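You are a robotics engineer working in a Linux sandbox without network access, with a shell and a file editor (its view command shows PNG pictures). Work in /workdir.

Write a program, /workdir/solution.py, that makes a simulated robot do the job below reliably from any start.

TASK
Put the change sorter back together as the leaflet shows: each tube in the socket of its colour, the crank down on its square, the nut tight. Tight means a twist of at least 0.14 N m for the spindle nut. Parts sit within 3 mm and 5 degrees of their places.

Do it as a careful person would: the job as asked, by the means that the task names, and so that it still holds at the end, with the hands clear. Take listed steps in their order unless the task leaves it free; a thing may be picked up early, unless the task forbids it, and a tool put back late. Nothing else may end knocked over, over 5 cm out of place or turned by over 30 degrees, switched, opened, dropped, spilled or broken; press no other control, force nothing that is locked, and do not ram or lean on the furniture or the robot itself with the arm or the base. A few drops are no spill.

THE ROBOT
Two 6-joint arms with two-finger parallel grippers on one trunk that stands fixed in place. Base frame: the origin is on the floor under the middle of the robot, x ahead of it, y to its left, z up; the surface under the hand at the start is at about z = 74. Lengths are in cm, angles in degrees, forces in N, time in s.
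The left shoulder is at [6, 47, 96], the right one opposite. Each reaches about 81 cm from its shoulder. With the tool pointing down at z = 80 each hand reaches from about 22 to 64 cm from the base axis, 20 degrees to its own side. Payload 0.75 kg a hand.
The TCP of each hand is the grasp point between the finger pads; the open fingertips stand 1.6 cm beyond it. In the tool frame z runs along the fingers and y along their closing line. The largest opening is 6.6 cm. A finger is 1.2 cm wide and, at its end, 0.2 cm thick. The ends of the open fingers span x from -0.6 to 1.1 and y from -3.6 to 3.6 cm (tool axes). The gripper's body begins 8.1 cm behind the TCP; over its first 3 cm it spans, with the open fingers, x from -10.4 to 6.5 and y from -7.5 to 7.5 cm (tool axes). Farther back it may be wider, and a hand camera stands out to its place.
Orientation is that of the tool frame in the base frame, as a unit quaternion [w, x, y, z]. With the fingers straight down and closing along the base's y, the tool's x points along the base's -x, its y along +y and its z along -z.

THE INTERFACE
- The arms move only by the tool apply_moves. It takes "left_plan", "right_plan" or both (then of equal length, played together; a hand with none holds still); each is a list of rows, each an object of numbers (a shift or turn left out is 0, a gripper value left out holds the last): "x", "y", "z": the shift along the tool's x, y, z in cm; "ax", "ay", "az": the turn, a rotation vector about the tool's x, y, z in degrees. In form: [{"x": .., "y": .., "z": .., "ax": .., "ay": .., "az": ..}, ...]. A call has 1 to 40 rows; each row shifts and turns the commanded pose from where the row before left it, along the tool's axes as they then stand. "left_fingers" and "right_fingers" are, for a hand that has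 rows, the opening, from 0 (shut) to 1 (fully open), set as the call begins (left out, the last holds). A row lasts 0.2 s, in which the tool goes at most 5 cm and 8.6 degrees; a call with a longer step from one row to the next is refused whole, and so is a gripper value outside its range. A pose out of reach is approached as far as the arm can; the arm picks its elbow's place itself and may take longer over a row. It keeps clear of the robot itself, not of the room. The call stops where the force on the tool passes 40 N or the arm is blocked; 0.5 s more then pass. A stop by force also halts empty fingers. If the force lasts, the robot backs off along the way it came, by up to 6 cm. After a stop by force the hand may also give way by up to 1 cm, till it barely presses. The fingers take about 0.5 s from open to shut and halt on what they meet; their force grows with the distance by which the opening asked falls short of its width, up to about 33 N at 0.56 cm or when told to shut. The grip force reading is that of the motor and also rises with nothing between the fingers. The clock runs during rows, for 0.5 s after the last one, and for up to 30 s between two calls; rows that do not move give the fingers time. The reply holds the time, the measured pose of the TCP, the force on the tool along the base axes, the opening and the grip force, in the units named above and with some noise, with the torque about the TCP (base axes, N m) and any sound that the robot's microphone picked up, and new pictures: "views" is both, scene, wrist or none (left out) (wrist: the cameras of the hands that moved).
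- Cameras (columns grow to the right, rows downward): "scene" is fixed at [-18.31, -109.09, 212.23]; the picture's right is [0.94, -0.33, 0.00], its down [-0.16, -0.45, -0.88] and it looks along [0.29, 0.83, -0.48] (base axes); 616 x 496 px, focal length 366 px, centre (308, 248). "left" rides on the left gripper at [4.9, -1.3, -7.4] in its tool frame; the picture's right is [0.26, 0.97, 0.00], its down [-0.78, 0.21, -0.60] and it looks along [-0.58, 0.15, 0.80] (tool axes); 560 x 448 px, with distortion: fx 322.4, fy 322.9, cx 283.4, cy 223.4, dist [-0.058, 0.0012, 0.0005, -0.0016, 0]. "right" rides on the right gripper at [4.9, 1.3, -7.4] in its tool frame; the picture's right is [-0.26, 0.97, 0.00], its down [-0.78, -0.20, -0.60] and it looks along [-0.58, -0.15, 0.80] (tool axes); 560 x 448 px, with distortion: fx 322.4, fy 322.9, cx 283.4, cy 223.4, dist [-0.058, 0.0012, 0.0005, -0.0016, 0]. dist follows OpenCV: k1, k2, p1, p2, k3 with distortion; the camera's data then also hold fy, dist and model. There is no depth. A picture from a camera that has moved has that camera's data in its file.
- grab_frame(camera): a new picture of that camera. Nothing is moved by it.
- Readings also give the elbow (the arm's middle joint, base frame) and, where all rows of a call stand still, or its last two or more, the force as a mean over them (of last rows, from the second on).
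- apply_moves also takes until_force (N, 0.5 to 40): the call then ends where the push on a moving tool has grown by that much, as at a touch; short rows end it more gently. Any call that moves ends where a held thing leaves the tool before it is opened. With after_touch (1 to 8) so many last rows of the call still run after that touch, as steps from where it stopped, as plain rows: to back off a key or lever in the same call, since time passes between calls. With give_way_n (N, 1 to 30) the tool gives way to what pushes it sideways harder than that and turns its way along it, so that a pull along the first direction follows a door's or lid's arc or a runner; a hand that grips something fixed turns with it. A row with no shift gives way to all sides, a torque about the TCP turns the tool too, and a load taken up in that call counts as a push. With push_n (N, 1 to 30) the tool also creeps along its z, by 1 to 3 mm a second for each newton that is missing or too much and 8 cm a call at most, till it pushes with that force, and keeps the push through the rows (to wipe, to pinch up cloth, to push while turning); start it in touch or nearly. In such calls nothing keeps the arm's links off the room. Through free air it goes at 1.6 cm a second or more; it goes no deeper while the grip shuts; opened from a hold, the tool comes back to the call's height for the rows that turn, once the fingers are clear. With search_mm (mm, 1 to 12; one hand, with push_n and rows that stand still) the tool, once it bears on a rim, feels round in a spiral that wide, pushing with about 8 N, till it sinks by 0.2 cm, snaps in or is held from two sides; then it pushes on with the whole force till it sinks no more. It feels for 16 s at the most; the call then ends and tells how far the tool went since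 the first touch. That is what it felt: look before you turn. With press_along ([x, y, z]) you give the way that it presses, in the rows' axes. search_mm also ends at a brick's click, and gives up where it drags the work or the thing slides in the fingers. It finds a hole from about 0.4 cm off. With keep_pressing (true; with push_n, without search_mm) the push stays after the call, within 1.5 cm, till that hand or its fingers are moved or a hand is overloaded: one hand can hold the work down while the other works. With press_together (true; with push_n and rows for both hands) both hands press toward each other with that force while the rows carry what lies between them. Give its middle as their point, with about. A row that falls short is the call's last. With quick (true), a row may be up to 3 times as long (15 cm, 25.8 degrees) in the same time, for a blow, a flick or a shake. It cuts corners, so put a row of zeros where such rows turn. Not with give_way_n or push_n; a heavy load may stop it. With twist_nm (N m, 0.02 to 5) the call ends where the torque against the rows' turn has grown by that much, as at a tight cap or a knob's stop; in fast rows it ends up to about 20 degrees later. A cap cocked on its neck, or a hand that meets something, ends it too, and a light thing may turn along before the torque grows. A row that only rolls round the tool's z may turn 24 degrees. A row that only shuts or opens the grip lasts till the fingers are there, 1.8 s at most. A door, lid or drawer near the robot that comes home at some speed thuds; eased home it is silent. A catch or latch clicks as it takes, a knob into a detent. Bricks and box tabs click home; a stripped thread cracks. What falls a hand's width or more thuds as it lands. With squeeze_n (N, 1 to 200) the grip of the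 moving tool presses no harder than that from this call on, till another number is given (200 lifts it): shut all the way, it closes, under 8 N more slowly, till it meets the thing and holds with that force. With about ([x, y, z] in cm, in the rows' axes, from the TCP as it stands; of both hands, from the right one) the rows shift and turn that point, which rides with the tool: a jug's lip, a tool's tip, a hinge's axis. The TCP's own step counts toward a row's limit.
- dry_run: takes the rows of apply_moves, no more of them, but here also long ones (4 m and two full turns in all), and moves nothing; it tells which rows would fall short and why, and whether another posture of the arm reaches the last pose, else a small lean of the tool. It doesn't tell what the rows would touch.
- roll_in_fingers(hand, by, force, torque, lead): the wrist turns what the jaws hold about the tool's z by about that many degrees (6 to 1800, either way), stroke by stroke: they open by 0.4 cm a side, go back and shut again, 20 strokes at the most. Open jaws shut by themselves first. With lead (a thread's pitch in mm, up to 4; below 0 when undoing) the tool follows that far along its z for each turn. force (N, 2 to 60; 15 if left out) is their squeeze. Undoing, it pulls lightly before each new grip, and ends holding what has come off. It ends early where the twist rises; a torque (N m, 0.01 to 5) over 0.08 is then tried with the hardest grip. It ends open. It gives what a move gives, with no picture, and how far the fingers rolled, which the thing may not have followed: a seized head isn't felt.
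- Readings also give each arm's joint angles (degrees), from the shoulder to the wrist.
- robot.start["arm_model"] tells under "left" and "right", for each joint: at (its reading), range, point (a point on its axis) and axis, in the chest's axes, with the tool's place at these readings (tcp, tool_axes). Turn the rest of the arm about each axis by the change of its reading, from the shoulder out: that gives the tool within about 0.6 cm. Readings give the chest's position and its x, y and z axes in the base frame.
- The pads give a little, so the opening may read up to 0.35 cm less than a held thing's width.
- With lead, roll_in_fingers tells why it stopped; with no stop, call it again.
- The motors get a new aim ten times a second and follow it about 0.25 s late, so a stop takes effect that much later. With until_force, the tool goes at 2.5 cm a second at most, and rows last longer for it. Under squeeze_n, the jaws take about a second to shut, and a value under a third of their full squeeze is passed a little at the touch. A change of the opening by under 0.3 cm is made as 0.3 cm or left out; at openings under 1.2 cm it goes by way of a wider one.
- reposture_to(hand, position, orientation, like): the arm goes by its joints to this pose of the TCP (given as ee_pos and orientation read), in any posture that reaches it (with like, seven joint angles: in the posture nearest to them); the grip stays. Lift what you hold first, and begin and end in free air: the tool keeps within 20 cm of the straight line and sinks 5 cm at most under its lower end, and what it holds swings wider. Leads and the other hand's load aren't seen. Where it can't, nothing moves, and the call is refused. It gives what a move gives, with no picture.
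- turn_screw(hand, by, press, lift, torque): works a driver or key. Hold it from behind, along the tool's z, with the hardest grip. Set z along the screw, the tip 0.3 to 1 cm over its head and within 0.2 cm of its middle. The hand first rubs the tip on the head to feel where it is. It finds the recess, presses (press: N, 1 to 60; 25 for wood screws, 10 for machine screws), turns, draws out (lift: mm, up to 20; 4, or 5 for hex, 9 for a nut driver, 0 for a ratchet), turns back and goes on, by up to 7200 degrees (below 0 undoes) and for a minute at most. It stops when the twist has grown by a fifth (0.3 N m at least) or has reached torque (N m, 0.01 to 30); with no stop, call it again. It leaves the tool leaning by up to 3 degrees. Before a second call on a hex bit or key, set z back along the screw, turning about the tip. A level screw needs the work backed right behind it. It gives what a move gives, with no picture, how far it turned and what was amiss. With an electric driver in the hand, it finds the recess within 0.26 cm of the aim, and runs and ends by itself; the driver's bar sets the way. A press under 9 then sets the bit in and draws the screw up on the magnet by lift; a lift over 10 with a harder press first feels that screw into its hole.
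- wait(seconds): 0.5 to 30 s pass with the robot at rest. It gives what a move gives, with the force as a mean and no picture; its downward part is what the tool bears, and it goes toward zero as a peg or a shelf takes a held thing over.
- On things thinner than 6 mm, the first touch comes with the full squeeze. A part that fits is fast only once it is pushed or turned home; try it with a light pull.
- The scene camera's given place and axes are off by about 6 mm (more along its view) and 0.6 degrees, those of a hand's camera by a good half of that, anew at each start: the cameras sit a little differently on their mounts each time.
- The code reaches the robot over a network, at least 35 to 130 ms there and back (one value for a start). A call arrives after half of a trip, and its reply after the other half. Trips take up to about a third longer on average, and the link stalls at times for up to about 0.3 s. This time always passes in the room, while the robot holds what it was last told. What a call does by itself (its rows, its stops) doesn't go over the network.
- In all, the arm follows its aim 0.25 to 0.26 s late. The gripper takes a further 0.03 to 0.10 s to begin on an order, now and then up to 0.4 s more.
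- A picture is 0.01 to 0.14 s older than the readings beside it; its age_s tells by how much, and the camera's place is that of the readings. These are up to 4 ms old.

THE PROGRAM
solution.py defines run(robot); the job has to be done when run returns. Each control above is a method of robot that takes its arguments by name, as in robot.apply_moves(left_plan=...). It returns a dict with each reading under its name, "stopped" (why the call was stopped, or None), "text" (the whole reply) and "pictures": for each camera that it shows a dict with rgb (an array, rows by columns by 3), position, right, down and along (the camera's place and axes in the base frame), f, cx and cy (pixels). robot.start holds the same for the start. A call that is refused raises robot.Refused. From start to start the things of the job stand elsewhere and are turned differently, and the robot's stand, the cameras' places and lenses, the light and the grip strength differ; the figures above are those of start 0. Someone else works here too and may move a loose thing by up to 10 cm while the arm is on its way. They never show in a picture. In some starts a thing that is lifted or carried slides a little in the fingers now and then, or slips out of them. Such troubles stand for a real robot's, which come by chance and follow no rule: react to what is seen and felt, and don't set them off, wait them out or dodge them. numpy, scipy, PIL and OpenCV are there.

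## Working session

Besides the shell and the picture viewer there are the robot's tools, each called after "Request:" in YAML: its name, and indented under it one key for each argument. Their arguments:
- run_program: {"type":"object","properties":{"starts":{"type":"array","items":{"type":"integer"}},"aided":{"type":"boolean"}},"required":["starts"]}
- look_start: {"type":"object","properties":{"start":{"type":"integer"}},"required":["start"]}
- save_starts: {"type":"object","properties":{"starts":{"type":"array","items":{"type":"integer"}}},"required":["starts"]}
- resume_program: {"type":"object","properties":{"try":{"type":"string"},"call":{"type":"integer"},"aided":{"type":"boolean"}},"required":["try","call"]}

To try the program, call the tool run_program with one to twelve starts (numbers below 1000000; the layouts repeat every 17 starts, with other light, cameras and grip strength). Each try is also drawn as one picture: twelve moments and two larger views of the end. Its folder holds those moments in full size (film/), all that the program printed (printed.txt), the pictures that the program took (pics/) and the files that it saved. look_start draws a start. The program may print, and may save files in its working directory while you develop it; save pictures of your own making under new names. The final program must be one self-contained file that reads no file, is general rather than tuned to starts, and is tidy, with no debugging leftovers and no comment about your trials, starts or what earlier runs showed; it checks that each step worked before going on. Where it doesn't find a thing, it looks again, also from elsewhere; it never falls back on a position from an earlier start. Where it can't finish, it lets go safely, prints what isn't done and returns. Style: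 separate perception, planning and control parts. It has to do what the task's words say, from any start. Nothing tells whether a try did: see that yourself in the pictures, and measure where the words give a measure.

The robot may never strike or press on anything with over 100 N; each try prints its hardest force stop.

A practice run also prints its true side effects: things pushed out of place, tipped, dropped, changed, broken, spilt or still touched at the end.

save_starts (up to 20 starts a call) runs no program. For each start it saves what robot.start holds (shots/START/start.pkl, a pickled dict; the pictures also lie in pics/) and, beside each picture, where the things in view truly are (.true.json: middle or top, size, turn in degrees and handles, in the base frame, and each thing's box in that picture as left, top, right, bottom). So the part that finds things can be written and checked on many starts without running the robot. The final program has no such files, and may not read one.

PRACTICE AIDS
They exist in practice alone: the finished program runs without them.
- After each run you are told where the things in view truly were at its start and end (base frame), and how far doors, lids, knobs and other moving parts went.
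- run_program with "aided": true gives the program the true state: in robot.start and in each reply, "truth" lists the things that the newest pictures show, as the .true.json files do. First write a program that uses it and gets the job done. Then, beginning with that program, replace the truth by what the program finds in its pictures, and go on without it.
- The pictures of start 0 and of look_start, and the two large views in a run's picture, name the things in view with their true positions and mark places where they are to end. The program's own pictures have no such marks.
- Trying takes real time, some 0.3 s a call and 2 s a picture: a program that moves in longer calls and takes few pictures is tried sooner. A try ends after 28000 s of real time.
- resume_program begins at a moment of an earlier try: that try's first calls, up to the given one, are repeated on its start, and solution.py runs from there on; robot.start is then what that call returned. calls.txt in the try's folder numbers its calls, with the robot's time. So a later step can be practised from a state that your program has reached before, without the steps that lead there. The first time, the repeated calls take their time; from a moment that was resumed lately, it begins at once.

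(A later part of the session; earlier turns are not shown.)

```bash
cd /workdir; sed -n '/def balls/,$p' src/c_robot.py; sed -n 1,60p src/c_robot.py; cat src/i_tightening.py; sed -n '/done crank/,$p' runs/056_start364/log.txt | cut -c1-150
```

```text
    def balls(self, joints, carried):
        """Centres and radii of balls on the arm's links and of those that the tool carries."""
        frames, tool = self.chain(joints)
        shoulder, elbow, wrist = (frames[i][..., None, :3, 3] for i in (1, 2, 3))
        share = np.linspace(0, 1, 7)[:-1, None]
        centres = [transform(tool, carried[:, :3]), elbow + share * (wrist - elbow),
                   shoulder + share[3:] * (elbow - shoulder)]
        return np.concatenate(centres, -2), np.r_[carried[:, 3], np.full(9, 4.0)]

    def bend(self, joints, point):
        """Degrees by which each joint has to be led ahead to press down with 1 N at a point."""
        twists = np.degrees(joint_twists(self.chain(joints)[0]))
        return -(twists[2] + np.cross(twists[3:].T, point)[:, 2]) / JOINT_STIFFNESS

    def line(self, start, goal, step, angle_step):
        """Joint angles in a straight line to the goal, so close that the tool moves a step at most."""
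        tools = self.tool(np.linspace(start, goal, 9))
        moves = [gap(a, b) for a, b in zip(tools, tools[1:])]
        count = int(8 * (np.max(moves, 0) / [step, angle_step]).max()) + 1
        return np.linspace(start, goal, count + 1)[1:]


def read_joints(hand, reply):
    """Joint angles that best fit all of a reply's rounded readings."""
    waist, shoulder, _, elbow, roll, pitch, spin = reply[hand + '_joint angles']
    sign = -SIDE[hand]
    joints = np.array([sign * waist, shoulder, elbow, sign * roll, pitch, sign * spin])
    frames, tool = Linkage(hand).chain(joints)
    twists = joint_twists(frames)
    rows, misses = [np.eye(6) / 0.04], [np.zeros(6)]
    for key, point, used, spread in (('_ee_pos', tool[:3, 3], 6, 0.01),
                                     ('_elbow', frames[2][:3, 3], 2, 0.04)):
        motion = twists[:3] + np.cross(twists[3:].T, point).T
        rows.append(motion * (np.arange(6) < used) / spread)
        misses.append((reply[hand + key] - point) / spread)
    return joints + np.linalg.lstsq(np.vstack(rows), np.concatenate(misses), rcond=None)[0]

# =============================================================================
# Model of the robot
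# =============================================================================

HANDS = ('left', 'right')
OTHER_HAND = {'left': 'right', 'right': 'left'}
SIDE = {'left': 1, 'right': -1}
SHOULDER = {'left': np.array([6, 47, 96.0]), 'right': np.array([6, -47, 96.0])}
ELBOW_OFFSET, LINK_LENGTH, HAND_LENGTH = 5.955, 30.0, 19.975
UPPER_ARM, KINK = np.hypot(ELBOW_OFFSET, LINK_LENGTH), np.arctan2(ELBOW_OFFSET, LINK_LENGTH)
JOINT_AXES = 'zyyzyz'
LINKS = [shift(), shift(ELBOW_OFFSET, 0, LINK_LENGTH), shift(z=LINK_LENGTH),
         shift(), shift(), shift(z=HAND_LENGTH)]
# The working range keeps away from the joint stops and the singular postures.
JOINT_LOW = np.array([-110, -70, 25, -120, 8, -170.0])
JOINT_HIGH = np.array([110, 70, 150, 120, 123, 170.0])
# Torque, in N cm, that bends each joint by a degree.
JOINT_STIFFNESS = np.array([140, 140, 140, 35, 35, 35])
FULL_OPENING = 6.6
CAMERA_MOUNT = {'left': twist_pose([4.8351, -1.3047, -7.3153, -0.5433, -0.4182, 1.2638]),
                'right': twist_pose([4.8365, 1.3097, -7.4198, -0.4483, -0.5821, 1.7600])}

# Sections of a finger: z, then the spans in x and, from the pad outward, in y.
FINGER_SECTIONS = np.array([[1.62, -0.26, 0.74, 0.00, 0.15], [-3.5, -2.10, 1.80, 0.50, 2.47],
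                            [-4.4, -2.50, 2.60, 0.55, 2.55], [-5.1, -2.70, 2.65, 0.55, 2.55],
                            [-7.3, -2.00, 1.90, 0.55, 2.55]])
# Balls that cover the gripper's body and the wrist: x, y, z, radius.
BODY_BALLS = np.array(
    [(x, y, -8.6, 1.8) for x in (-1.1, 1.5) for y in np.linspace(-6.4, 6.4, 7)]
    + [(x, y, z, 1.7) for x, z in ((5.4, -8.0), (4.0, -9.5)) for y in (-1.4, 1.4)]
    + [(x, y, -11.7, 2.7) for x in (-9.7, -7.2, -4.7) for y in (-1.0, 1.0)]
    + [(-0.7, 0, -12.0, 3.6), (0, 0, -16.0, 4.0), (0, 0, -20.0, 4.2)])
# The plate that both arms stand on.
PLINTH = Shape(9, Box((-30, 18.5), (-70, 70), (70, 82.5), BLACK))


def joint_margin(joints):
    """Degrees left to the nearest end of the working range."""
    return np.minimum(joints - JOINT_LOW, JOINT_HIGH - joints).min(-1)


def spare_reach(joints):
    """How much farther from the shoulder the wrist can go."""
    def reach(elbow):
        return (UPPER_ARM + LINK_LENGTH) * np.cos((np.radians(elbow) - KINK) / 2)

    return reach(JOINT_LOW[2]) - reach(joints[..., 2])


def joint_loads(joints):
    """Lever of the arm's weight at each joint, as a share of its greatest."""
    q = np.radians(np.moveaxis(joints, -1, 0))
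    upper, fore = np.sin(q[1] + 0.2), np.sin(q[1] + q[2])
    reach = np.cos(q[1] + q[2]) * np.cos(q[3]) * np.sin(q[4]) + fore * np.cos(q[4])
    roll = -fore * np.sin(q[3]) * np.sin(q[4])
    pitch = fore * np.cos(q[3]) * np.cos(q[4]) + np.cos(q[1] + q[2]) * np.sin(q[4])
    return np.stack([0 * fore, 0.55 * upper + 0.38 * fore + 0.07 * reach,
                     0.85 * fore + 0.15 * reach, roll, pitch, 0 * fore], -1)



# =============================================================================
# Control: turning the nut and the crank
# =============================================================================

class Turning(Station):
    """A hand that turns a part about the spindle. Angles count clockwise from where its stroke starts."""

    OPENING, HEADROOM = 4.2, 0.1

    def tools(self, angles, lift=0.0):
        """Poses of the tool on the part, at these angles."""
        return self.tool_at(self.height() + self.HEADROOM + lift, turn('z', -np.asarray(angles)))

    def look(self, slide):
        """Looks at the part, which may have gone down that far, and at what may have turned with it."""
        self.world.loosen(self.name, covariance((0, 0, slide), 0))
        self.world.loosen('disc', covariance(0, (0, 0, 5)))
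        self.world.loosen('base', on_table(0.2, 2))
        super().look(slide)
        if self.bench.vision.misses[self.name] >= 2:
            raise Trouble(f'the {self.name} is not on the spindle')

    def approach(self):
        """Brings the open fingers round the part."""
        bench = self.bench
        bench.make_way(self.hand, self.ahead())
        if not bench.travel(self.hand, self.linkage.solve(self.tools(0) @ shift(z=-APPROACH)), self.OPENING):
            raise Trouble(f'no way to the {self.name}')
        self.watch()
        self.look(0.2)
        bench.glide(self.hand, self.tools(0) @ shift(z=-2.5))
        self.look(0.1)
        bench.glide(self.hand, self.tools(0), 0.8, learn=False)

    def take_hold(self, squeeze):
        """Shuts the fingers at the start of the stroke, until they are found to be on the part."""
        for _ in range(3):
            if gap(self.world.pose(self.hand), self.tools(0))[0] > 0.25:
                self.bench.glide(self.hand, self.tools(0), learn=False)
            self.arm.shut(squeeze)
            if -0.35 < self.arm.opening - self.grasp.width < 0.15:
                return
            note('missed', self.name, self.arm.opening)
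            self.arm.set_fingers(self.OPENING)
            self.bench.glide(self.hand, self.tools(0, 1.5), 0.5)
            self.look(0.2)
        raise Trouble(f'the fingers miss the {self.name}')


class Centring(Turning):
    """Turns the crank by its knob to the middle of its play on the square."""

    OPENING, SQUEEZE = 3.4, 6

    def __init__(self, bench):
        seat = Seat('base', bench.world.pose('crank', 'base'), 360, [Ledge(0)])
        super().__init__(bench, 'crank', seat, dict.fromkeys(HANDS, KNOB_GRASPS))
        if np.isinf(self.cost):
            raise Trouble('no hand can turn the crank')

    def turn_to(self, angle):
        """Swings the hand to this angle; returns the one at which the crank is then seen."""
        self.bench.glide(self.hand, self.tools(angle), 0.5, learn=False)
        self.look(0)
        note('crank', angle, -yaw_of(self.offset()))
        return -yaw_of(self.offset())

    def run(self):
        """Takes up the play, so that the disc turns along, and goes back by half of it."""
        self.approach()
        self.take_hold(self.SQUEEZE)
        angle, excess = 2 * CRANK_PLAY, CRANK_PLAY / 2
        middle = self.turn_to(angle) - excess
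        for _ in range(3):
            if abs(excess) > 1.5:
                angle -= excess
                excess = self.turn_to(angle) - middle
        self.arm.set_fingers(self.OPENING)
        self.bench.back_off(self.hand)


class Tightening(Turning):
    """Turns the nut down in strokes. The pads slip on it, so that the squeeze limits the twist."""

    LIGHT_SQUEEZE, FIRM_SQUEEZES = 3, (18, 20, 24, 24, HARDEST, HARDEST, HARDEST)
    WANTED_TWIST, LEAST_TWIST = 0.23, 0.18      # N m, over what the arm's friction gives
    ROUNDS = 40

    def __init__(self, bench):
        super().__init__(bench, 'nut', SEATS['nut'], dict.fromkeys(HANDS, PARTS['nut'].grasps))
        if np.isinf(self.cost):
            raise Defeat('no hand can turn the nut')
        self.stages = np.arange(8, min(self.span, 56) + 1, 8)
        self.idle_twist = None

    def remaining(self):
        """How far the nut still has to go down."""
        return self.height() + self.seat.thread

    def sweep(self, end, lift=0.0, **options):
        """Swings the hand about the spindle to this angle of the stroke; tells if nothing stopped it."""
        start = self.span / 2 - yaw_of(self.grip() @ inverse(self.tools(self.span / 2))
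                                       @ self.world.pose(self.hand) @ inverse(self.grip()))
        step = np.interp(180 - lean_of(self.grip()), [0, 45], [7.5, 5])
        angles = np.linspace(start, end, int(abs(end - start) / step) + 2)[1:]
        path = self.bench.reach(self.hand, self.tools(angles, lift * (angles != end)))
        try:
            self.arm.follow(path, **options)
        except Trouble:
            return False
        return True

    def swing_back(self):
        """Opens the fingers and takes them back to the start of the stroke."""
        self.arm.set_fingers(self.OPENING)
        if not self.sweep(0, 0.25):
            note('swing back stopped')
            self.look(0.2)
            self.sweep(0, 0.25)

    def run_down(self):
        """Gives the nut up to a turn with a light squeeze; tells if it is still free to go on.

        Near the end the strokes are short, since pads that slip far on a stopped nut roll off it.
        """
        before = self.remaining()
        span, wanted = (self.span, before - 0.07) if before > 0.14 else (min(self.span, 70), before + 0.08)
        advance = THREAD_PITCH * span / 360
        count = int(np.clip(wanted / advance, 2, 400 / span))
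        for index in range(count):
            self.take_hold(self.LIGHT_SQUEEZE)
            held = self.sweep(span, learn=False, relax=False) and self.arm.opening > self.grasp.width - 0.35
            self.swing_back()
            note('stroke', held)
            if not held or (count - index) % 2:
                self.look(0.1)
        return self.remaining() > 0.02 and before - self.remaining() > 0.3 * count * advance

    def feel_centre(self):
        """Takes it that a firm squeeze has drawn the nut midway between the pads."""
        held = self.world.pose('nut', self.hand)
        across = adjoint(held)[1]
        miss = transform(held, PARTS['nut'].shape.centre[None])[0, 1]
        note('centre', miss)
        self.world.loosen('base', on_table(0.1, 0.3))
        self.world.observe(self.hand, 'nut', shift(y=-miss) @ held, np.outer(across, across) / 0.04 ** 2)

    def twists(self, idle=0.0):
        """Turns the hand stage by stage until its twist is enough, and back; returns the twist at each stage."""
        twists = []
        for angle in self.stages:
            if max(twists, default=0) >= self.WANTED_TWIST or not self.sweep(angle, learn=False, relax=False):
                break
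            twists.append(self.arm.twist() - idle)
        note('twists', np.array([*twists, 0, 0][:9] if len(twists) == 6 else twists), idle)
        self.swing_back()
        return twists or [0]

    def firm_stroke(self, squeeze):
        """One short stroke with a firm squeeze; returns the greatest twist that the nut took."""
        if self.idle_twist is None:
            self.idle_twist = np.median(self.twists())
        self.take_hold(squeeze)
        self.feel_centre()
        twist = max(self.twists(self.idle_twist))
        self.look(0.15)
        if self.bench.vision.misses['base']:
            raise Trouble('the base has turned with the nut')
        return twist

    def run(self):
        """Runs the nut down with a light squeeze, and squeezes harder each time it goes no further."""
        self.approach()
        twists, free = [], True
        for _ in range(self.ROUNDS):
            if free:
                free = self.run_down()
            else:
                twists.append(self.firm_stroke(self.FIRM_SQUEEZES[len(twists)]))
                free = twists[-1] < self.LEAST_TWIST
                if free and self.remaining() > 0.1:
                    twists = []
            note('strokes', free, self.remaining(), np.array(twists))
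            if sum(twist >= self.WANTED_TWIST for twist in twists) >= 2 or len(twists) == len(self.FIRM_SQUEEZES):
                break
        self.bench.back_off(self.hand)
        if self.remaining() > 0.2 or max(twists, default=0) < self.LEAST_TWIST:
            raise Trouble('the nut is not tight')
248  757 CHECKPOINT done crank
248  757 pick nut left 15.30 lean 30 tip 0 base
256  809 grip nut 2.67 2.80 [0.11 -0.00 0.10 | 0.0 0.4 0.0]
258  812 station nut base left 12.40 100
264  858 CHECKPOINT hover nut
266  862 aimed nut [0.03 -0.13 0.97 | -0.1 -0.2 0.1]
268  866 landed nut 0 [0.04 0.01 0.24 | 0.4 0.1 0.1] -0.19 False
272  875 aimed nut [0.04 -0.15 1.18 | 0.0 0.1 -0.2]
274  880 landed nut 1 [-0.06 0.06 -0.02 | 0.2 -1.4 -0.4] -0.45 True
275  882 home nut [-0.10 0.06 -0.02 | -0.1 0.3 -0.1]
279  893 pulled [0.23 0.33 -0.04 | -0.8 -0.5 -102.6] False
283  904 released nut True [-0.04 -0.05 -0.05 | -0.0 -0.5 -0.0] True
283  904 station nut base left 12.37 105
293  944 stroke True
298  960 stroke True
302  975 stroke True
303  976 strokes True 0.63 []
307  991 stroke True
312 1008 stroke True
316 1023 stroke True
317 1024 strokes True 0.55 []
321 1040 stroke True
326 1056 stroke True
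330 1071 stroke True
331 1072 strokes True 0.45 []
336 1090 stroke True
342 1108 stroke True
347 1125 stroke True
348 1126 strokes True 0.36 []
352 1141 stroke True
358 1160 stroke True
363 1176 stroke True
364 1177 strokes True 0.27 []
369 1195 stroke True
375 1213 stroke True
379 1228 stroke True
380 1229 strokes True 0.17 []
384 1244 stroke True
389 1260 stroke True
390 1261 strokes True 0.12 []
394 1274 stroke True
399 1287 stroke True
404 1301 stroke True
410 1316 stroke True
415 1330 stroke True
416 1330 strokes True 0.02 []
420 1344 stroke True
425 1357 stroke True
431 1372 stroke True
436 1385 stroke True
437 1386 strokes False 0.02 []
444 1396 twists [0.09 0.05 0.12 0.09 0.08 0.08 0.02] 0.00
448 1405 centre -0.02
455 1415 twists [0.23 0.14 0.1  0.09 0.21 0.21 0.15] 0.08
458 1422 strokes False 0.01 [0.23]
460 1426 missed nut 3.11
465 1435 missed nut 3.14
470 1444 missed nut 3.09
473 1449 trouble the fingers miss the nut
477 1455 station nut base left 12.32 110
487 1487 stroke True
493 1503 stroke True
498 1518 stroke True
499 1518 strokes False 0.02 []
506 1529 twists [0.07 0.09 0.12 0.1  0.06 0.06 0.05] 0.00
510 1537 centre 0.01
512 1541 twists [0.05 0.32] 0.07
515 1546 strokes False 0.02 [0.32]
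517 1550 centre -0.01
519 1553 twists [0.1  0.25] 0.07
522 1558 strokes False 0.02 [0.32 0.25]
523 1562 CHECKPOINT done nut
523 1562 crank turned 5.91
523 1562 station crank base left 0.96 0.00
527 1570 station crank base left 0.99 0.00
531 1578 station crank base left 1.09 0.00
543 1612 UNDONE ['crank']
```

```bash
cd /workdir; wc -l src/*; cat dev/t_mem.py; cat dev/mk.sh; cat dev/final.py; free -m
```

```text
   223 src/a_geometry.py
   217 src/b_parts.py
   166 src/c_robot.py
   244 src/d_perception.py
   560 src/d_world.py
   413 src/e_planning.py
   120 src/f_control.py
   186 src/g_workbench.py
   202 src/h_delivery.py
   190 src/i_tightening.py
   369 src/j_assembly.py
  2890 total
from lib import *
import tracemalloc,resource
print('base rss',rss())
def load(run,n):
    src=open('/workdir/dev/rec.py').read();exec(src[src.index('def _restore'):src.index('def checkpoint')],globals())
    class Rb: start=pickle.load(open(glob.glob('/workdir/runs/%s*'%run)[0]+'/rec.pkl','rb'))[2]
    return _restore(Rb,pickle.load(open(glob.glob('/workdir/runs/%s*'%run)[0]+'/cp_%d.pkl'%n,'rb')))
def meas(tag,f):
    tracemalloc.start();t=time.time();r=f();p=tracemalloc.get_traced_memory()[1]/2**20;tracemalloc.stop()
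    print('%-26s peak %4.0f MB  %.1fs  rss %.0f max %.0f'%(tag,p,time.time()-t,rss(),resource.getrusage(0).ru_maxrss/1024));return r
for run in sys.argv[1:]:
    n=min(int(f.split('cp_')[1][:-4]) for f in glob.glob('/workdir/runs/%s*/cp_*'%run))
    j=load(run,n);b,w=j.bench,j.world
    spots=TABLE_SPOTS+[0,0,75.5]
    meas('view',lambda:plan_view(w.linkages['left'],w.joints['left'],b.vision.lenses['left'],spots,np.ones(len(spots)),SURVEY_VIEW,b.obstacles('left'),b.random))
    meas('order',lambda:plan_order(w.linkages.values(),w.pose('base')))
    for name in SEATS:
        if name=='crank': w.put('disc','base',SEATS['disc'].pose,0)
        r=meas(name,lambda:j.plan(name))
    ob=b.obstacles(without=['dime tube'])
    meas('relay',lambda:plan_relay(w.linkages.values(),PARTS['dime tube'],w.pose('dime tube'),w.pose('base'),SEATS['dime tube'],ob,b.random))
    P=PARTS['dime tube'];any_way=P._replace(grasps=[*P.grasps,*P.righting.grasps])
    meas('righting',lambda:plan_righting(w.linkages.values(),any_way,w.pose('dime tube'),ob,b.random))
    P=PARTS['shield'];any_way=P._replace(grasps=[*P.grasps,*P.righting.grasps]);ob=b.obstacles(without=['shield'])
    meas('passing',lambda:plan_passing(w.linkages.values(),any_way,w.pose('shield'),w.pose('base'),SEATS['shield'],ob,j.SHIELD_TIPS))
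#!/bin/sh
cd /workdir; cat src/*.py dev/rec.py $1 > solution.py; python3 -c "import ast;ast.parse(open('solution.py').read())"
"""builds the final solution.py: src without the dev notes"""
import glob,re,ast,sys
s=''.join(open(f).read() for f in sorted(glob.glob('/workdir/src/*.py')))
s=re.sub(r'(?m)^\s*(note|checkpoint)\(.*\)\n','',s) if False else ''.join(l for l in s.splitlines(True) if not re.match(r'\s*(note\(|checkpoint\(|self\.log\b)',l))
s=re.sub(r"except Trouble as trouble:\n(?!\s*print)","except Trouble:\n",s)
s=re.sub(r'\n\n+(# =+\n# )',r'\n\n\n\1',s)
ast.parse(s);open(sys.argv[1] if sys.argv[1:] else '/workdir/solution.py','w').write(s)
               total        used        free      shared  buff/cache   available
Mem:            3984         328        3368          13         529        3655
Swap:              0           0           0
```

```bash
cd /workdir; cat src/e_planning.py
```

```text
# =============================================================================
# Planning
# =============================================================================

APPROACH = 7.0      # how far behind a grasp the hand stops to look
LIFT = 4.0          # how far a part is lifted from where it stood
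HOVER = 1.2         # how far above its first touch a part is held to be looked at
OPEN_ROOM = 2.2     # how far from everything a hand stays while it travels
STROKE_WORTH = 800  # the cost of a stroke, times its span

# The spans of distance, and of angle from the vertical, from which to look.
ViewStyle = namedtuple('ViewStyle', 'distances slants may_stay')
SURVEY_VIEW = ViewStyle((38, 46), (0, 30), False)
CLOSE_VIEW = ViewStyle((22, 36), (5, 35), False)
SEARCH_VIEW = ViewStyle((28, 40), (20, 45), False)
SIDE_VIEW = ViewStyle((20, 42), (35, 75), True)
NEAR_VIEW = ViewStyle((15, 21), (25, 50), True)

# offset: how the part's frame is turned, by its symmetry, for the grasp; tip: how far the part is tipped into it;
# passing: a pose in the air, and the transfer by which the other hand takes the part on from there.
Transfer = namedtuple('Transfer', 'cost hand grasp offset tip seat passing',
                      defaults=[None, None, np.eye(4), 0, None, None])
NO_TRANSFER = Transfer(np.inf)
# transfer: the hand and its grasp on a post; places: the poses that the base takes; blockers: the parts in its way.
Drag = namedtuple('Drag', 'transfer places blockers')


class Obstacles:
    """The table, and the bodies and balls that a hand has to keep clear of.

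    table is the level of its top, and front the least x to which it is known to reach.
    """

    def __init__(self, table, bodies, balls=None, front=-np.inf):
        self.table, self.bodies, self.balls, self.front = table, bodies, balls, front

    def clearance(self, centres, radii):
        """Least gap, up to 3 cm, that each set of balls leaves to the obstacles."""
        points = centres.reshape(-1, 3)
        radii = np.broadcast_to(radii, centres.shape[:-1]).ravel()
        gaps = np.minimum(points[:, 2] - self.table + 0.4 - radii, 3.0)
        for shape, pose in self.bodies:
            local = transform(inverse(pose), points)
            near = np.flatnonzero(((local > shape.low - 3 - radii[:, None])
                                   & (local < shape.high + 3 + radii[:, None])).all(1))
            gaps[near] = np.minimum(gaps[near], shape.distance(local[near]) - radii[near])
        if self.balls is not None:
            for centre, radius in zip(*self.balls):
                gaps = np.minimum(gaps, np.linalg.norm(points - centre, axis=1) - radii - radius - 3.0)
        return gaps.reshape(centres.shape[:-1]).min(-1)

    def hides(self, points, eye):
        """Which of the points something hides from the eye."""
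        rays = unit(eye - points)
        hidden = np.zeros(len(points), bool)
        for shape, pose in self.bodies:
            local = transform(inverse(pose), np.vstack([points + 0.5 * rays, eye]))
            hidden |= shape.hides(local[:-1], local[-1])
        if self.balls is not None:
            offsets = self.balls[0][:, None] - points
            along = np.clip((offsets * rays).sum(2), 0, np.linalg.norm(eye - points, axis=1))
            misses = np.linalg.norm(offsets - along[..., None] * rays, axis=2)
            hidden |= (misses < self.balls[1][:, None] + 0.4).any(0)
        return hidden

    def arm_clearance(self, linkage, joints, carried):
        return self.clearance(*linkage.balls(joints, carried))


def equivalents(pose, period):
    """The pose turned about its z by each multiple of the period."""
    return pose @ turn('z', np.arange(0, 360, period))


def station_costs(linkage, grasps, poses, rise, obstacles=None, letting_go=False, leeway=0.0):
    """Cost of each grasp (rows) on a part at each pose (columns), with the way to and from it.

    It is high near the ends of the arm's reach and near obstacles, and infinite beyond the leeway.
    """
    tools = poses[None] @ np.array([grasp.pose for grasp in grasps])[:, None]
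    joints = linkage.solve(np.array([tools, tools @ shift(z=-2.5), tools @ shift(z=-APPROACH), shift(z=rise) @ tools]))
    margin = np.minimum(joint_margin(joints) + 10 * leeway, 2 * (spare_reach(joints) + leeway))
    costs = np.where(margin > 0.3, 12 / (np.maximum(margin, 0) + 1) + (joints[..., 3] / 90) ** 2, np.inf).max(0)
    if obstacles is not None:
        openings = np.array([release_opening(grasp.width) if letting_go else grasp.opening for grasp in grasps])
        for opening in np.unique(openings):
            chosen = np.isfinite(costs) & (openings == opening)[:, None]
            room = obstacles.arm_clearance(linkage, joints[:, chosen], hand_balls(opening)).min(0)
            costs[chosen] += np.where(room + leeway > 0.02, 4 * np.maximum(1 - room / 0.8, 0) ** 2, np.inf)
    return costs


def release_opening(width):
    return max(width + 0.6, 1.3)


def rise_over(seat):
    """How far above its place a part is held to be looked at."""
    return max([ledge.height for ledge in seat.ledges], default=0) + HOVER


def seat_costs(linkage, grasps, host, seat, obstacles=None, leeway=0.0):
    """Cost of each grasp (rows) at each of a seat's equal places (columns).

    Also the span of the clockwise stroke that is best made from there, which is none without a thread.
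    """
    lowest = seat.slide - seat.thread
    targets = equivalents(host @ seat.pose @ shift(z=lowest), seat.turns) @ seat.stance
    costs = station_costs(linkage, grasps, targets, rise_over(seat) - lowest, obstacles, True, leeway)
    if not seat.thread:
        return costs + seat.awkwardness, np.zeros_like(costs)
    spans = np.arange(0, 181, seat.turns)
    worst = np.maximum.accumulate([np.roll(costs, span // seat.turns, 1) for span in spans])[spans >= 40]
    totals = STROKE_WORTH / spans[spans >= 40, None, None] + 2 * worst
    return totals.min(0), spans[spans >= 40][totals.argmin(0)]


def looking_ahead(linkages, host, seat, next_part, next_seat):
    """The seat, with the cost of each of its equal places for the part that goes onto this one."""
    costs = np.array([min(seat_costs(linkage, next_part.grasps, place, next_seat)[0].min() for linkage in linkages)
                      for place in equivalents(host @ seat.pose, seat.turns)]).clip(0, 20)
    return seat._replace(awkwardness=costs - costs.min())


def cheapest(transfers):
    return min([NO_TRANSFER, *transfers], key=lambda transfer: transfer.cost)


def tipping(grasp, tips):
    """How a part turns between the pads of a grasp as it is tipped by this angle, or by each of these."""
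    level = (inverse(grasp.hinge) @ grasp.pose @ shift(z=0.6))[2, 3]
    return grasp.hinge @ about((0, 0, level), turn('x', tips)) @ inverse(grasp.hinge)


def plan_picks(linkage, part, pose, obstacles, tips=(0,)):
    """The ways, best first, in which a hand can pick a part up, tipping it by one of the tips."""
    offsets, picks = equivalents(np.eye(4), part.symmetry), []
    tipped = [grasp._replace(pose=turned @ grasp.pose) for grasp in part.grasps for turned in tipping(grasp, tips)]
    costs = station_costs(linkage, tipped, pose @ offsets, LIFT, obstacles).reshape(-1, len(tips), len(offsets))
    for grasp, table in zip(part.grasps, costs + np.abs(tips)[:, None] / 2):
        i, j = np.unravel_index(table.argmin(), table.shape)
        if np.isfinite(table[i, j]):
            picks.append(Transfer(table[i, j] / 2 + grasp.cost, linkage.hand, grasp, offsets[j], tips[i]))
    return sorted(picks, key=lambda pick: pick.cost)


def plan_transfer(linkages, part, pose, host, seat, obstacles, tips=(0,)):
    """The best hand and grasp to take a part from its pose to a seat."""
    transfers = []
    for linkage in linkages:
        picks = plan_picks(linkage, part, pose, obstacles, tips)
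        if picks:
            costs = seat_costs(linkage, [pick.grasp for pick in picks], host, seat, obstacles)[0].min(1)
            transfers += [pick._replace(cost=pick.cost + cost, seat=seat) for pick, cost in zip(picks, costs)]
    return cheapest(transfers)


def hand_gaps(first, second):
    """The gap that two hands leave between them, for each first (rows) and each second grasp (columns)."""
    balls = hand_balls(3.0, coarse=True)
    these, those = (transform(np.array([grasp.pose for grasp in grasps]), balls[:, :3]) for grasps in (first, second))
    return np.array([(np.linalg.norm(those[:, :, None] - centres, axis=3) - balls[:, 3:] - balls[:, 3]).min((1, 2))
                     for centres in these])


def plan_passing(linkages, part, pose, host, seat, obstacles, tips=(0,)):
    """A transfer in which one hand picks a part up and passes it to the other."""
    meetings = np.concatenate([equivalents(shift(x, y, obstacles.table + 17 + abs(tilt) / 18), ROUND) @ turn('y', tilt)
                               for x, y, tilt in product((24, 30), (-8, 0, 8), (0, 90, -90))])
    transfers = []
    for giver, taker in permutations(linkages):
        picks = plan_picks(giver, part, pose, obstacles, tips)
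        ends = seat_costs(taker, part.grasps, host, seat, obstacles)[0].min(1) + [grasp.cost for grasp in part.grasps]
        gives, takes = [pick.grasp for pick in picks], [grasp for grasp, end in zip(part.grasps, ends) if end < np.inf]
        if not (gives and takes):
            continue
        giving = station_costs(giver, gives, meetings, 0) + [[pick.cost] for pick in picks] + lean_of(meetings) / 15
        taking = station_costs(taker, takes, meetings, LIFT) + ends[ends < np.inf, None]
        pairs = np.argwhere(hand_gaps(gives, takes) > 3.0)
        totals = giving[pairs[:, 0]] + taking[pairs[:, 1]]
        for pair, k in zip(*np.unravel_index(np.argsort(totals, None)[:600], totals.shape)):
            i, j = pairs[pair]
            held = giver.solve(meetings[k] @ gives[i].pose)
            beside = Obstacles(obstacles.table, obstacles.bodies, giver.balls(held, hand_balls(0, coarse=True)))
            coming = taker.solve(meetings[k] @ takes[j].pose @ shift(z=-APPROACH))
            if (beside.arm_clearance(taker, coming, hand_balls(takes[j].opening)) > OPEN_ROOM + 0.4
                    and obstacles.clearance(transform(meetings[k], part.shape.samples), 0) > OPEN_ROOM + 0.6):
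                second = Transfer(0, taker.hand, takes[j], seat=seat)
                transfers.append(picks[i]._replace(cost=totals[pair, k], seat=seat, passing=(meetings[k], second)))
                break
    return cheapest(transfers)


def free_spots(part, obstacles, random):
    """Poses on the table, in its frame and in no order, where a part can stand with room all round."""
    spots = np.array([(x, y, 0) for x in np.arange(max(obstacles.front + 3, 27), 58, 2) for y in range(-42, 43, 2)])
    extent = np.linalg.norm(part.shape.samples[:, :2], axis=1).max()
    room = Obstacles(0, obstacles.bodies).clearance((spots + [0, 0, obstacles.table + 1])[:, None], extent)
    return shift(*random.permutation(spots[room > np.interp(extent, [3, 7], [2.9, 1.2])]).T)


def plan_relay(linkages, part, pose, host, seat, obstacles, random):
    """A transfer to a spot on the table from which a second one reaches the seat."""
    table, spots = shift(z=obstacles.table), free_spots(part, obstacles, random)
    between_arms = sorted(spots[35:], key=lambda spot: spot[0, 3] + 1.2 * abs(spot[1, 3]))[:70:2]
    spots = equivalents(np.reshape([*spots[:35], *between_arms], (-1, 1, 4, 4)), ROUND)
    legs = np.full((2, spots.shape[0] * spots.shape[1]), np.inf)
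    for linkage in linkages:
        ends = (station_costs(linkage, part.grasps, equivalents(pose, part.symmetry), LIFT, obstacles),
                seat_costs(linkage, part.grasps, host, seat, obstacles)[0])
        for leg, end in zip(legs, ends):
            costs = end.min(1) + [grasp.cost for grasp in part.grasps]
            chosen = [i for i in np.argsort(costs)[:40] if np.isfinite(costs[i])]
            if chosen:
                middle = station_costs(linkage, [part.grasps[i] for i in chosen], table @ np.concatenate(spots), LIFT)
                np.minimum(leg, (middle + costs[chosen, None]).min(0), out=leg)
    totals = legs.reshape(2, len(spots), -1, part.symmetry // ROUND).min(2).sum(0)
    best = NO_TRANSFER
    for i in np.argsort(totals.min(1))[:12]:
        spot = spots[i, totals[i].argmin()]
        first = plan_transfer(linkages, part, pose, table, Seat('table', spot, part.symmetry), obstacles)
        cost = max(first.cost, plan_transfer(linkages, part, table @ spot, host, seat, obstacles).cost)
        if cost < best.cost:
            best = first._replace(cost=cost)
    return best


def table_seats(part, tilts, obstacles, random, count):
    """Seats at so many free spots of the table, turned every way, for a part at each of the tilts."""
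    spots = equivalents(free_spots(part, obstacles, random)[:count, None], 30).reshape(-1, 4, 4)
    return [Seat('table', spot, 360, stance=stance) for stance, spot in product(part.shape.resting(tilts), spots)]


def plan_set_down(linkage, grasp, seats, obstacles):
    """The best of these seats on the table for a part that is held by this grasp."""
    if not seats:
        return NO_TRANSFER
    places = shift(z=obstacles.table) @ np.array([seat.pose @ seat.stance for seat in seats])
    costs = station_costs(linkage, [grasp], places, LIFT, obstacles, True)[0] + lean_of(places) / 15
    return Transfer(costs.min(), linkage.hand, grasp, seat=seats[costs.argmin()])


def plan_righting(linkages, part, pose, obstacles, random):
    """A transfer that sets a fallen part on its foot or, failing that, lays it so that the next one can."""
    def laying(pose, seats):
        transfers = []
        for linkage in linkages:
            for pick in plan_picks(linkage, part, pose, obstacles)[:24]:
                end = plan_set_down(linkage, pick.grasp, seats, obstacles)
                transfers.append(pick._replace(cost=pick.cost + end.cost, seat=end.seat))
        return cheapest(transfers)

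    footings = table_seats(part, part.righting.tilts, obstacles, random, 8)
    best = laying(pose, footings)
    sides = table_seats(part, part.righting.sides, obstacles, random, 20) if best.cost > 15 else []
    for _ in range(8 if sides else 0):
        turning = laying(pose, [sides[i] for i in random.permutation(len(sides))[:12]])
        if turning.hand:
            then = laying(shift(z=obstacles.table) @ turning.seat.pose @ turning.seat.stance, footings)
            best = cheapest([best, turning._replace(cost=turning.cost + then.cost)])
    return best


def plan_order(linkages, pose):
    """The tubes in the order in which they are best set into a base at this pose: the most hemmed in first."""
    def strain(name):
        bodies = [(PARTS[other].shape, pose @ SEATS[other].pose) for other in waiting if other != name]
        grasps, obstacles = PARTS[name].grasps, Obstacles(pose[2, 3], [*bodies, (PARTS['base'].shape, pose)])
        costs = [seat_costs(linkage, grasps, pose, SEATS[name], obstacles)[0].min(1) for linkage in linkages]
        return max(np.add(costs, [grasp.cost for grasp in grasps]).min(), 6)

    waiting, order = list(TUBES), []
    while waiting:
        order.insert(0, min(reversed(waiting), key=strain))
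        waiting.remove(order[0])
    return order


def ease_of_seats(pose):
    """How easily the arms reach the seats of a base at this pose: below 0 if it is too far off or faces away."""
    facing = abs(wrap(yaw_of(pose) - 90)) - np.interp(pose[0, 3], [30, 42, 50, 58], [-60, 0, 48, 72])
    return min(facing / 15, (58.5 - pose[0, 3]) / 4)


def ease_of_rider(linkages, part, pose, obstacles):
    """The same measure for a part that lies on the base, with its pose and the obstacles in the base's frame."""
    grasps = []
    for grasp in (*part.grasps, *part.righting.grasps):
        tools, balls = equivalents(pose, part.symmetry) @ grasp.pose, hand_balls(grasp.opening)
        room = obstacles.clearance(transform(tools, balls[:, :3]), balls[:, 3])
        grasps += [grasp._replace(pose=tool) for tool in tools[room > 0.12]]

    def ease(base):
        costs = [station_costs(linkage, grasps, base[None], LIFT).min() for linkage in linkages if grasps]
        return min(ease_of_seats(base) + 0.5, 2 - min(costs, default=np.inf) / 4)

    return ease


def dragged(pose, post, step, ease):
    """The poses of the base as a post is drawn along by such steps, until the ease reaches 1; or None."""
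    places = [pose]
    while ease(places[-1]) < 1:
        if len(places) > 24:
            return None
        lever = places[-1][:3, :3] @ post
        angle = np.degrees(np.cross(lever, step)[2] / (FOOT_CIRCLE ** 2 + lever @ lever))
        places.append(shift(*step) @ about(places[-1][:3, 3] + lever, turn('z', angle)) @ places[-1])
    return np.array(places)


def plan_drag(linkages, pose, ease, load, loose, obstacles):
    """The best way to draw the base within reach by a post.

    load holds the bodies that go along, in the base's frame, and loose, by name, those that could make way.
    """
    def is_in_way(body):
        gaps = Obstacles(0, [body]).clearance(transform(places, rim), 0)
        return gaps.min() < min(gaps[0], 1.5) - 0.3

    rim = PARTS['base'].shape.samples[PARTS['base'].shape.samples[:, 2] < POST_TOP]
    drags = [Drag(NO_TRANSFER, None, [])]
    for (post, grasps), heading in product(POST_GRASPS.items(), range(90, 271, 15)):
        places = dragged(pose, post, turn('z', heading)[:3, 0], ease)
        if places is None or any(map(is_in_way, obstacles.bodies)):
            continue
        blockers = [name for name, body in loose.items() if is_in_way(body)]
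        staying = [*obstacles.bodies, *(body for name, body in loose.items() if name not in blockers)]
        for linkage in linkages:
            costs = np.array([grasp.cost + len(places) / 2 + 12 * len(blockers) for grasp in grasps])
            for place in places[[0, len(places) // 2, -1]]:
                around = Obstacles(obstacles.table, [*staying, *((shape, place @ local) for shape, local in load)])
                costs += station_costs(linkage, grasps, place[None], 0, around)[:, 0] / 3
            drags.append(Drag(Transfer(costs.min(), linkage.hand, grasps[costs.argmin()]), places, blockers))
    return min(drags, key=lambda drag: drag.transfer.cost)


def plan_route(linkage, start, goal, carried, obstacles):
    """Way points in joint angles that lead clear of the obstacles to the goal, or None."""
    def room(first, second):
        return obstacles.arm_clearance(linkage, linkage.line(first, second, 1.5, 5.0), carried).min()

    def exits(joints, *steps):
        """Postures in the open that are reached from this one by such steps up, inward and back along the tool."""
        tool, here = linkage.tool(joints), obstacles.arm_clearance(linkage, joints, carried)
        inward = unit(SHOULDER[linkage.hand][:2] - tool[:2, 3])
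        options = linkage.solve(np.array([shift(*(back * inward), up) @ tool @ shift(z=-draw)
                                          for up, back, draw in product(*steps)]))
        options[0] = joints
        options = options[joint_margin(options) > min(joint_margin(joints) - 0.1, 1)]
        options = options[obstacles.arm_clearance(linkage, options, carried) > OPEN_ROOM + 0.2]
        return [option for option in options if room(joints, option) > min(here - 0.35, 1.5)]

    def gateways(joints):
        return (exits(joints, (0, 3, 7, 12, 18, 26), (0, 7, 16), (0, 6))
                or exits(joints, range(0, 13, 2), np.arange(0, 8, 1.5), range(0, 9, 2))[:10])

    def effort(route):
        """How far the joints go, and how far the tool gets above the table and towards its edge."""
        stops = np.array([start, *route, goal])
        x, _, z = linkage.tool(np.linspace(stops[:-1], stops[1:], 4))[..., :3, 3].T
        return (np.linalg.norm(np.diff(stops, axis=0)[:, :5], axis=1).sum()
                + 2 * z.mean() + 15 * np.maximum(obstacles.front + 7 - x, 0).mean())

    routes = sorted(map(list, product(gateways(start), gateways(goal))), key=effort)
    routes = routes[:20] + routes[20::5] + [[out, resting_joints(linkage), into] for out, into in routes[::11]]
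    for route in routes:
        if all(room(first, second) > OPEN_ROOM for first, second in zip(route, route[1:])):
            return route + [goal]
    return None


def resting_joints(linkage):
    return linkage.solve(shift(24, 48 * SIDE[linkage.hand], 108) @ DOWN)


def plan_view(linkage, joints, lens, points, weights, style, obstacles, random, across=None):
    """Joint angles, best first, at which the hand's camera sees the most of the points.

    With across, the place of another camera, views that cross its line of sight are preferred.
    """
    count, middle = 5000, np.average(points, 0, weights)
    aims = points[random.choice(len(points), count, p=weights / weights.sum())]
    aims += random.uniform(0, 1, (count, 1)) * (middle - aims)
    cameras = (shift(*aims.T) @ turn('z', random.uniform(0, 360, count))
               @ turn('y', 180 - random.uniform(*style.slants, count))
               @ turn('z', random.uniform(0, 360, count))
               @ shift(z=-random.uniform(*style.distances, count))
               @ turn('x', random.uniform(-18, 4, count)))
    mount = CAMERA_MOUNT[linkage.hand]
    angles = linkage.solve(cameras @ inverse(mount))
    usable = (joint_margin(angles) > 8) & (cameras[:, 0, 3] > 22) & (np.abs(cameras[:, 1, 3]) < 58)
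    usable[usable] = obstacles.arm_clearance(linkage, angles[usable], hand_balls(FULL_OPENING)) > 2.9
    angles = angles[usable]
    if style.may_stay and obstacles.arm_clearance(linkage, joints, hand_balls(FULL_OPENING)) > 2.0:
        angles = np.vstack([angles, joints])
    cameras = linkage.tool(angles) @ mount

    sights = cameras[:, None, :3, 3] - points
    ranges = np.linalg.norm(sights, axis=2)
    slants = np.degrees(np.arccos(sights[..., 2] / ranges))
    fingers = lens.cover([(inverse(mount), FULL_OPENING)], 12)
    worth = (weights * lens.sees(transform(inverse(cameras), points), fingers, 15)
             * np.minimum(style.distances[0] / ranges, 1) * (slants < style.slants[1] + 18))
    travel = np.abs(angles - joints).max(1, initial=0)
    ease = np.where(travel > 0, 1 - travel / 500, 1.2)
    if across is not None:
        crossing = np.cross(unit(cameras[:, :3, 3] - middle), unit(across - middle))
        ease *= 0.3 + np.linalg.norm(crossing, axis=1)
    scores = {i: ease[i] * (worth[i] * ~obstacles.hides(points, cameras[i, :3, 3])).sum()
              for i in np.argsort(-worth.sum(1) * ease)[:60]}
    return [angles[i] for i in sorted(scores, key=scores.get, reverse=True)[:6]]
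```

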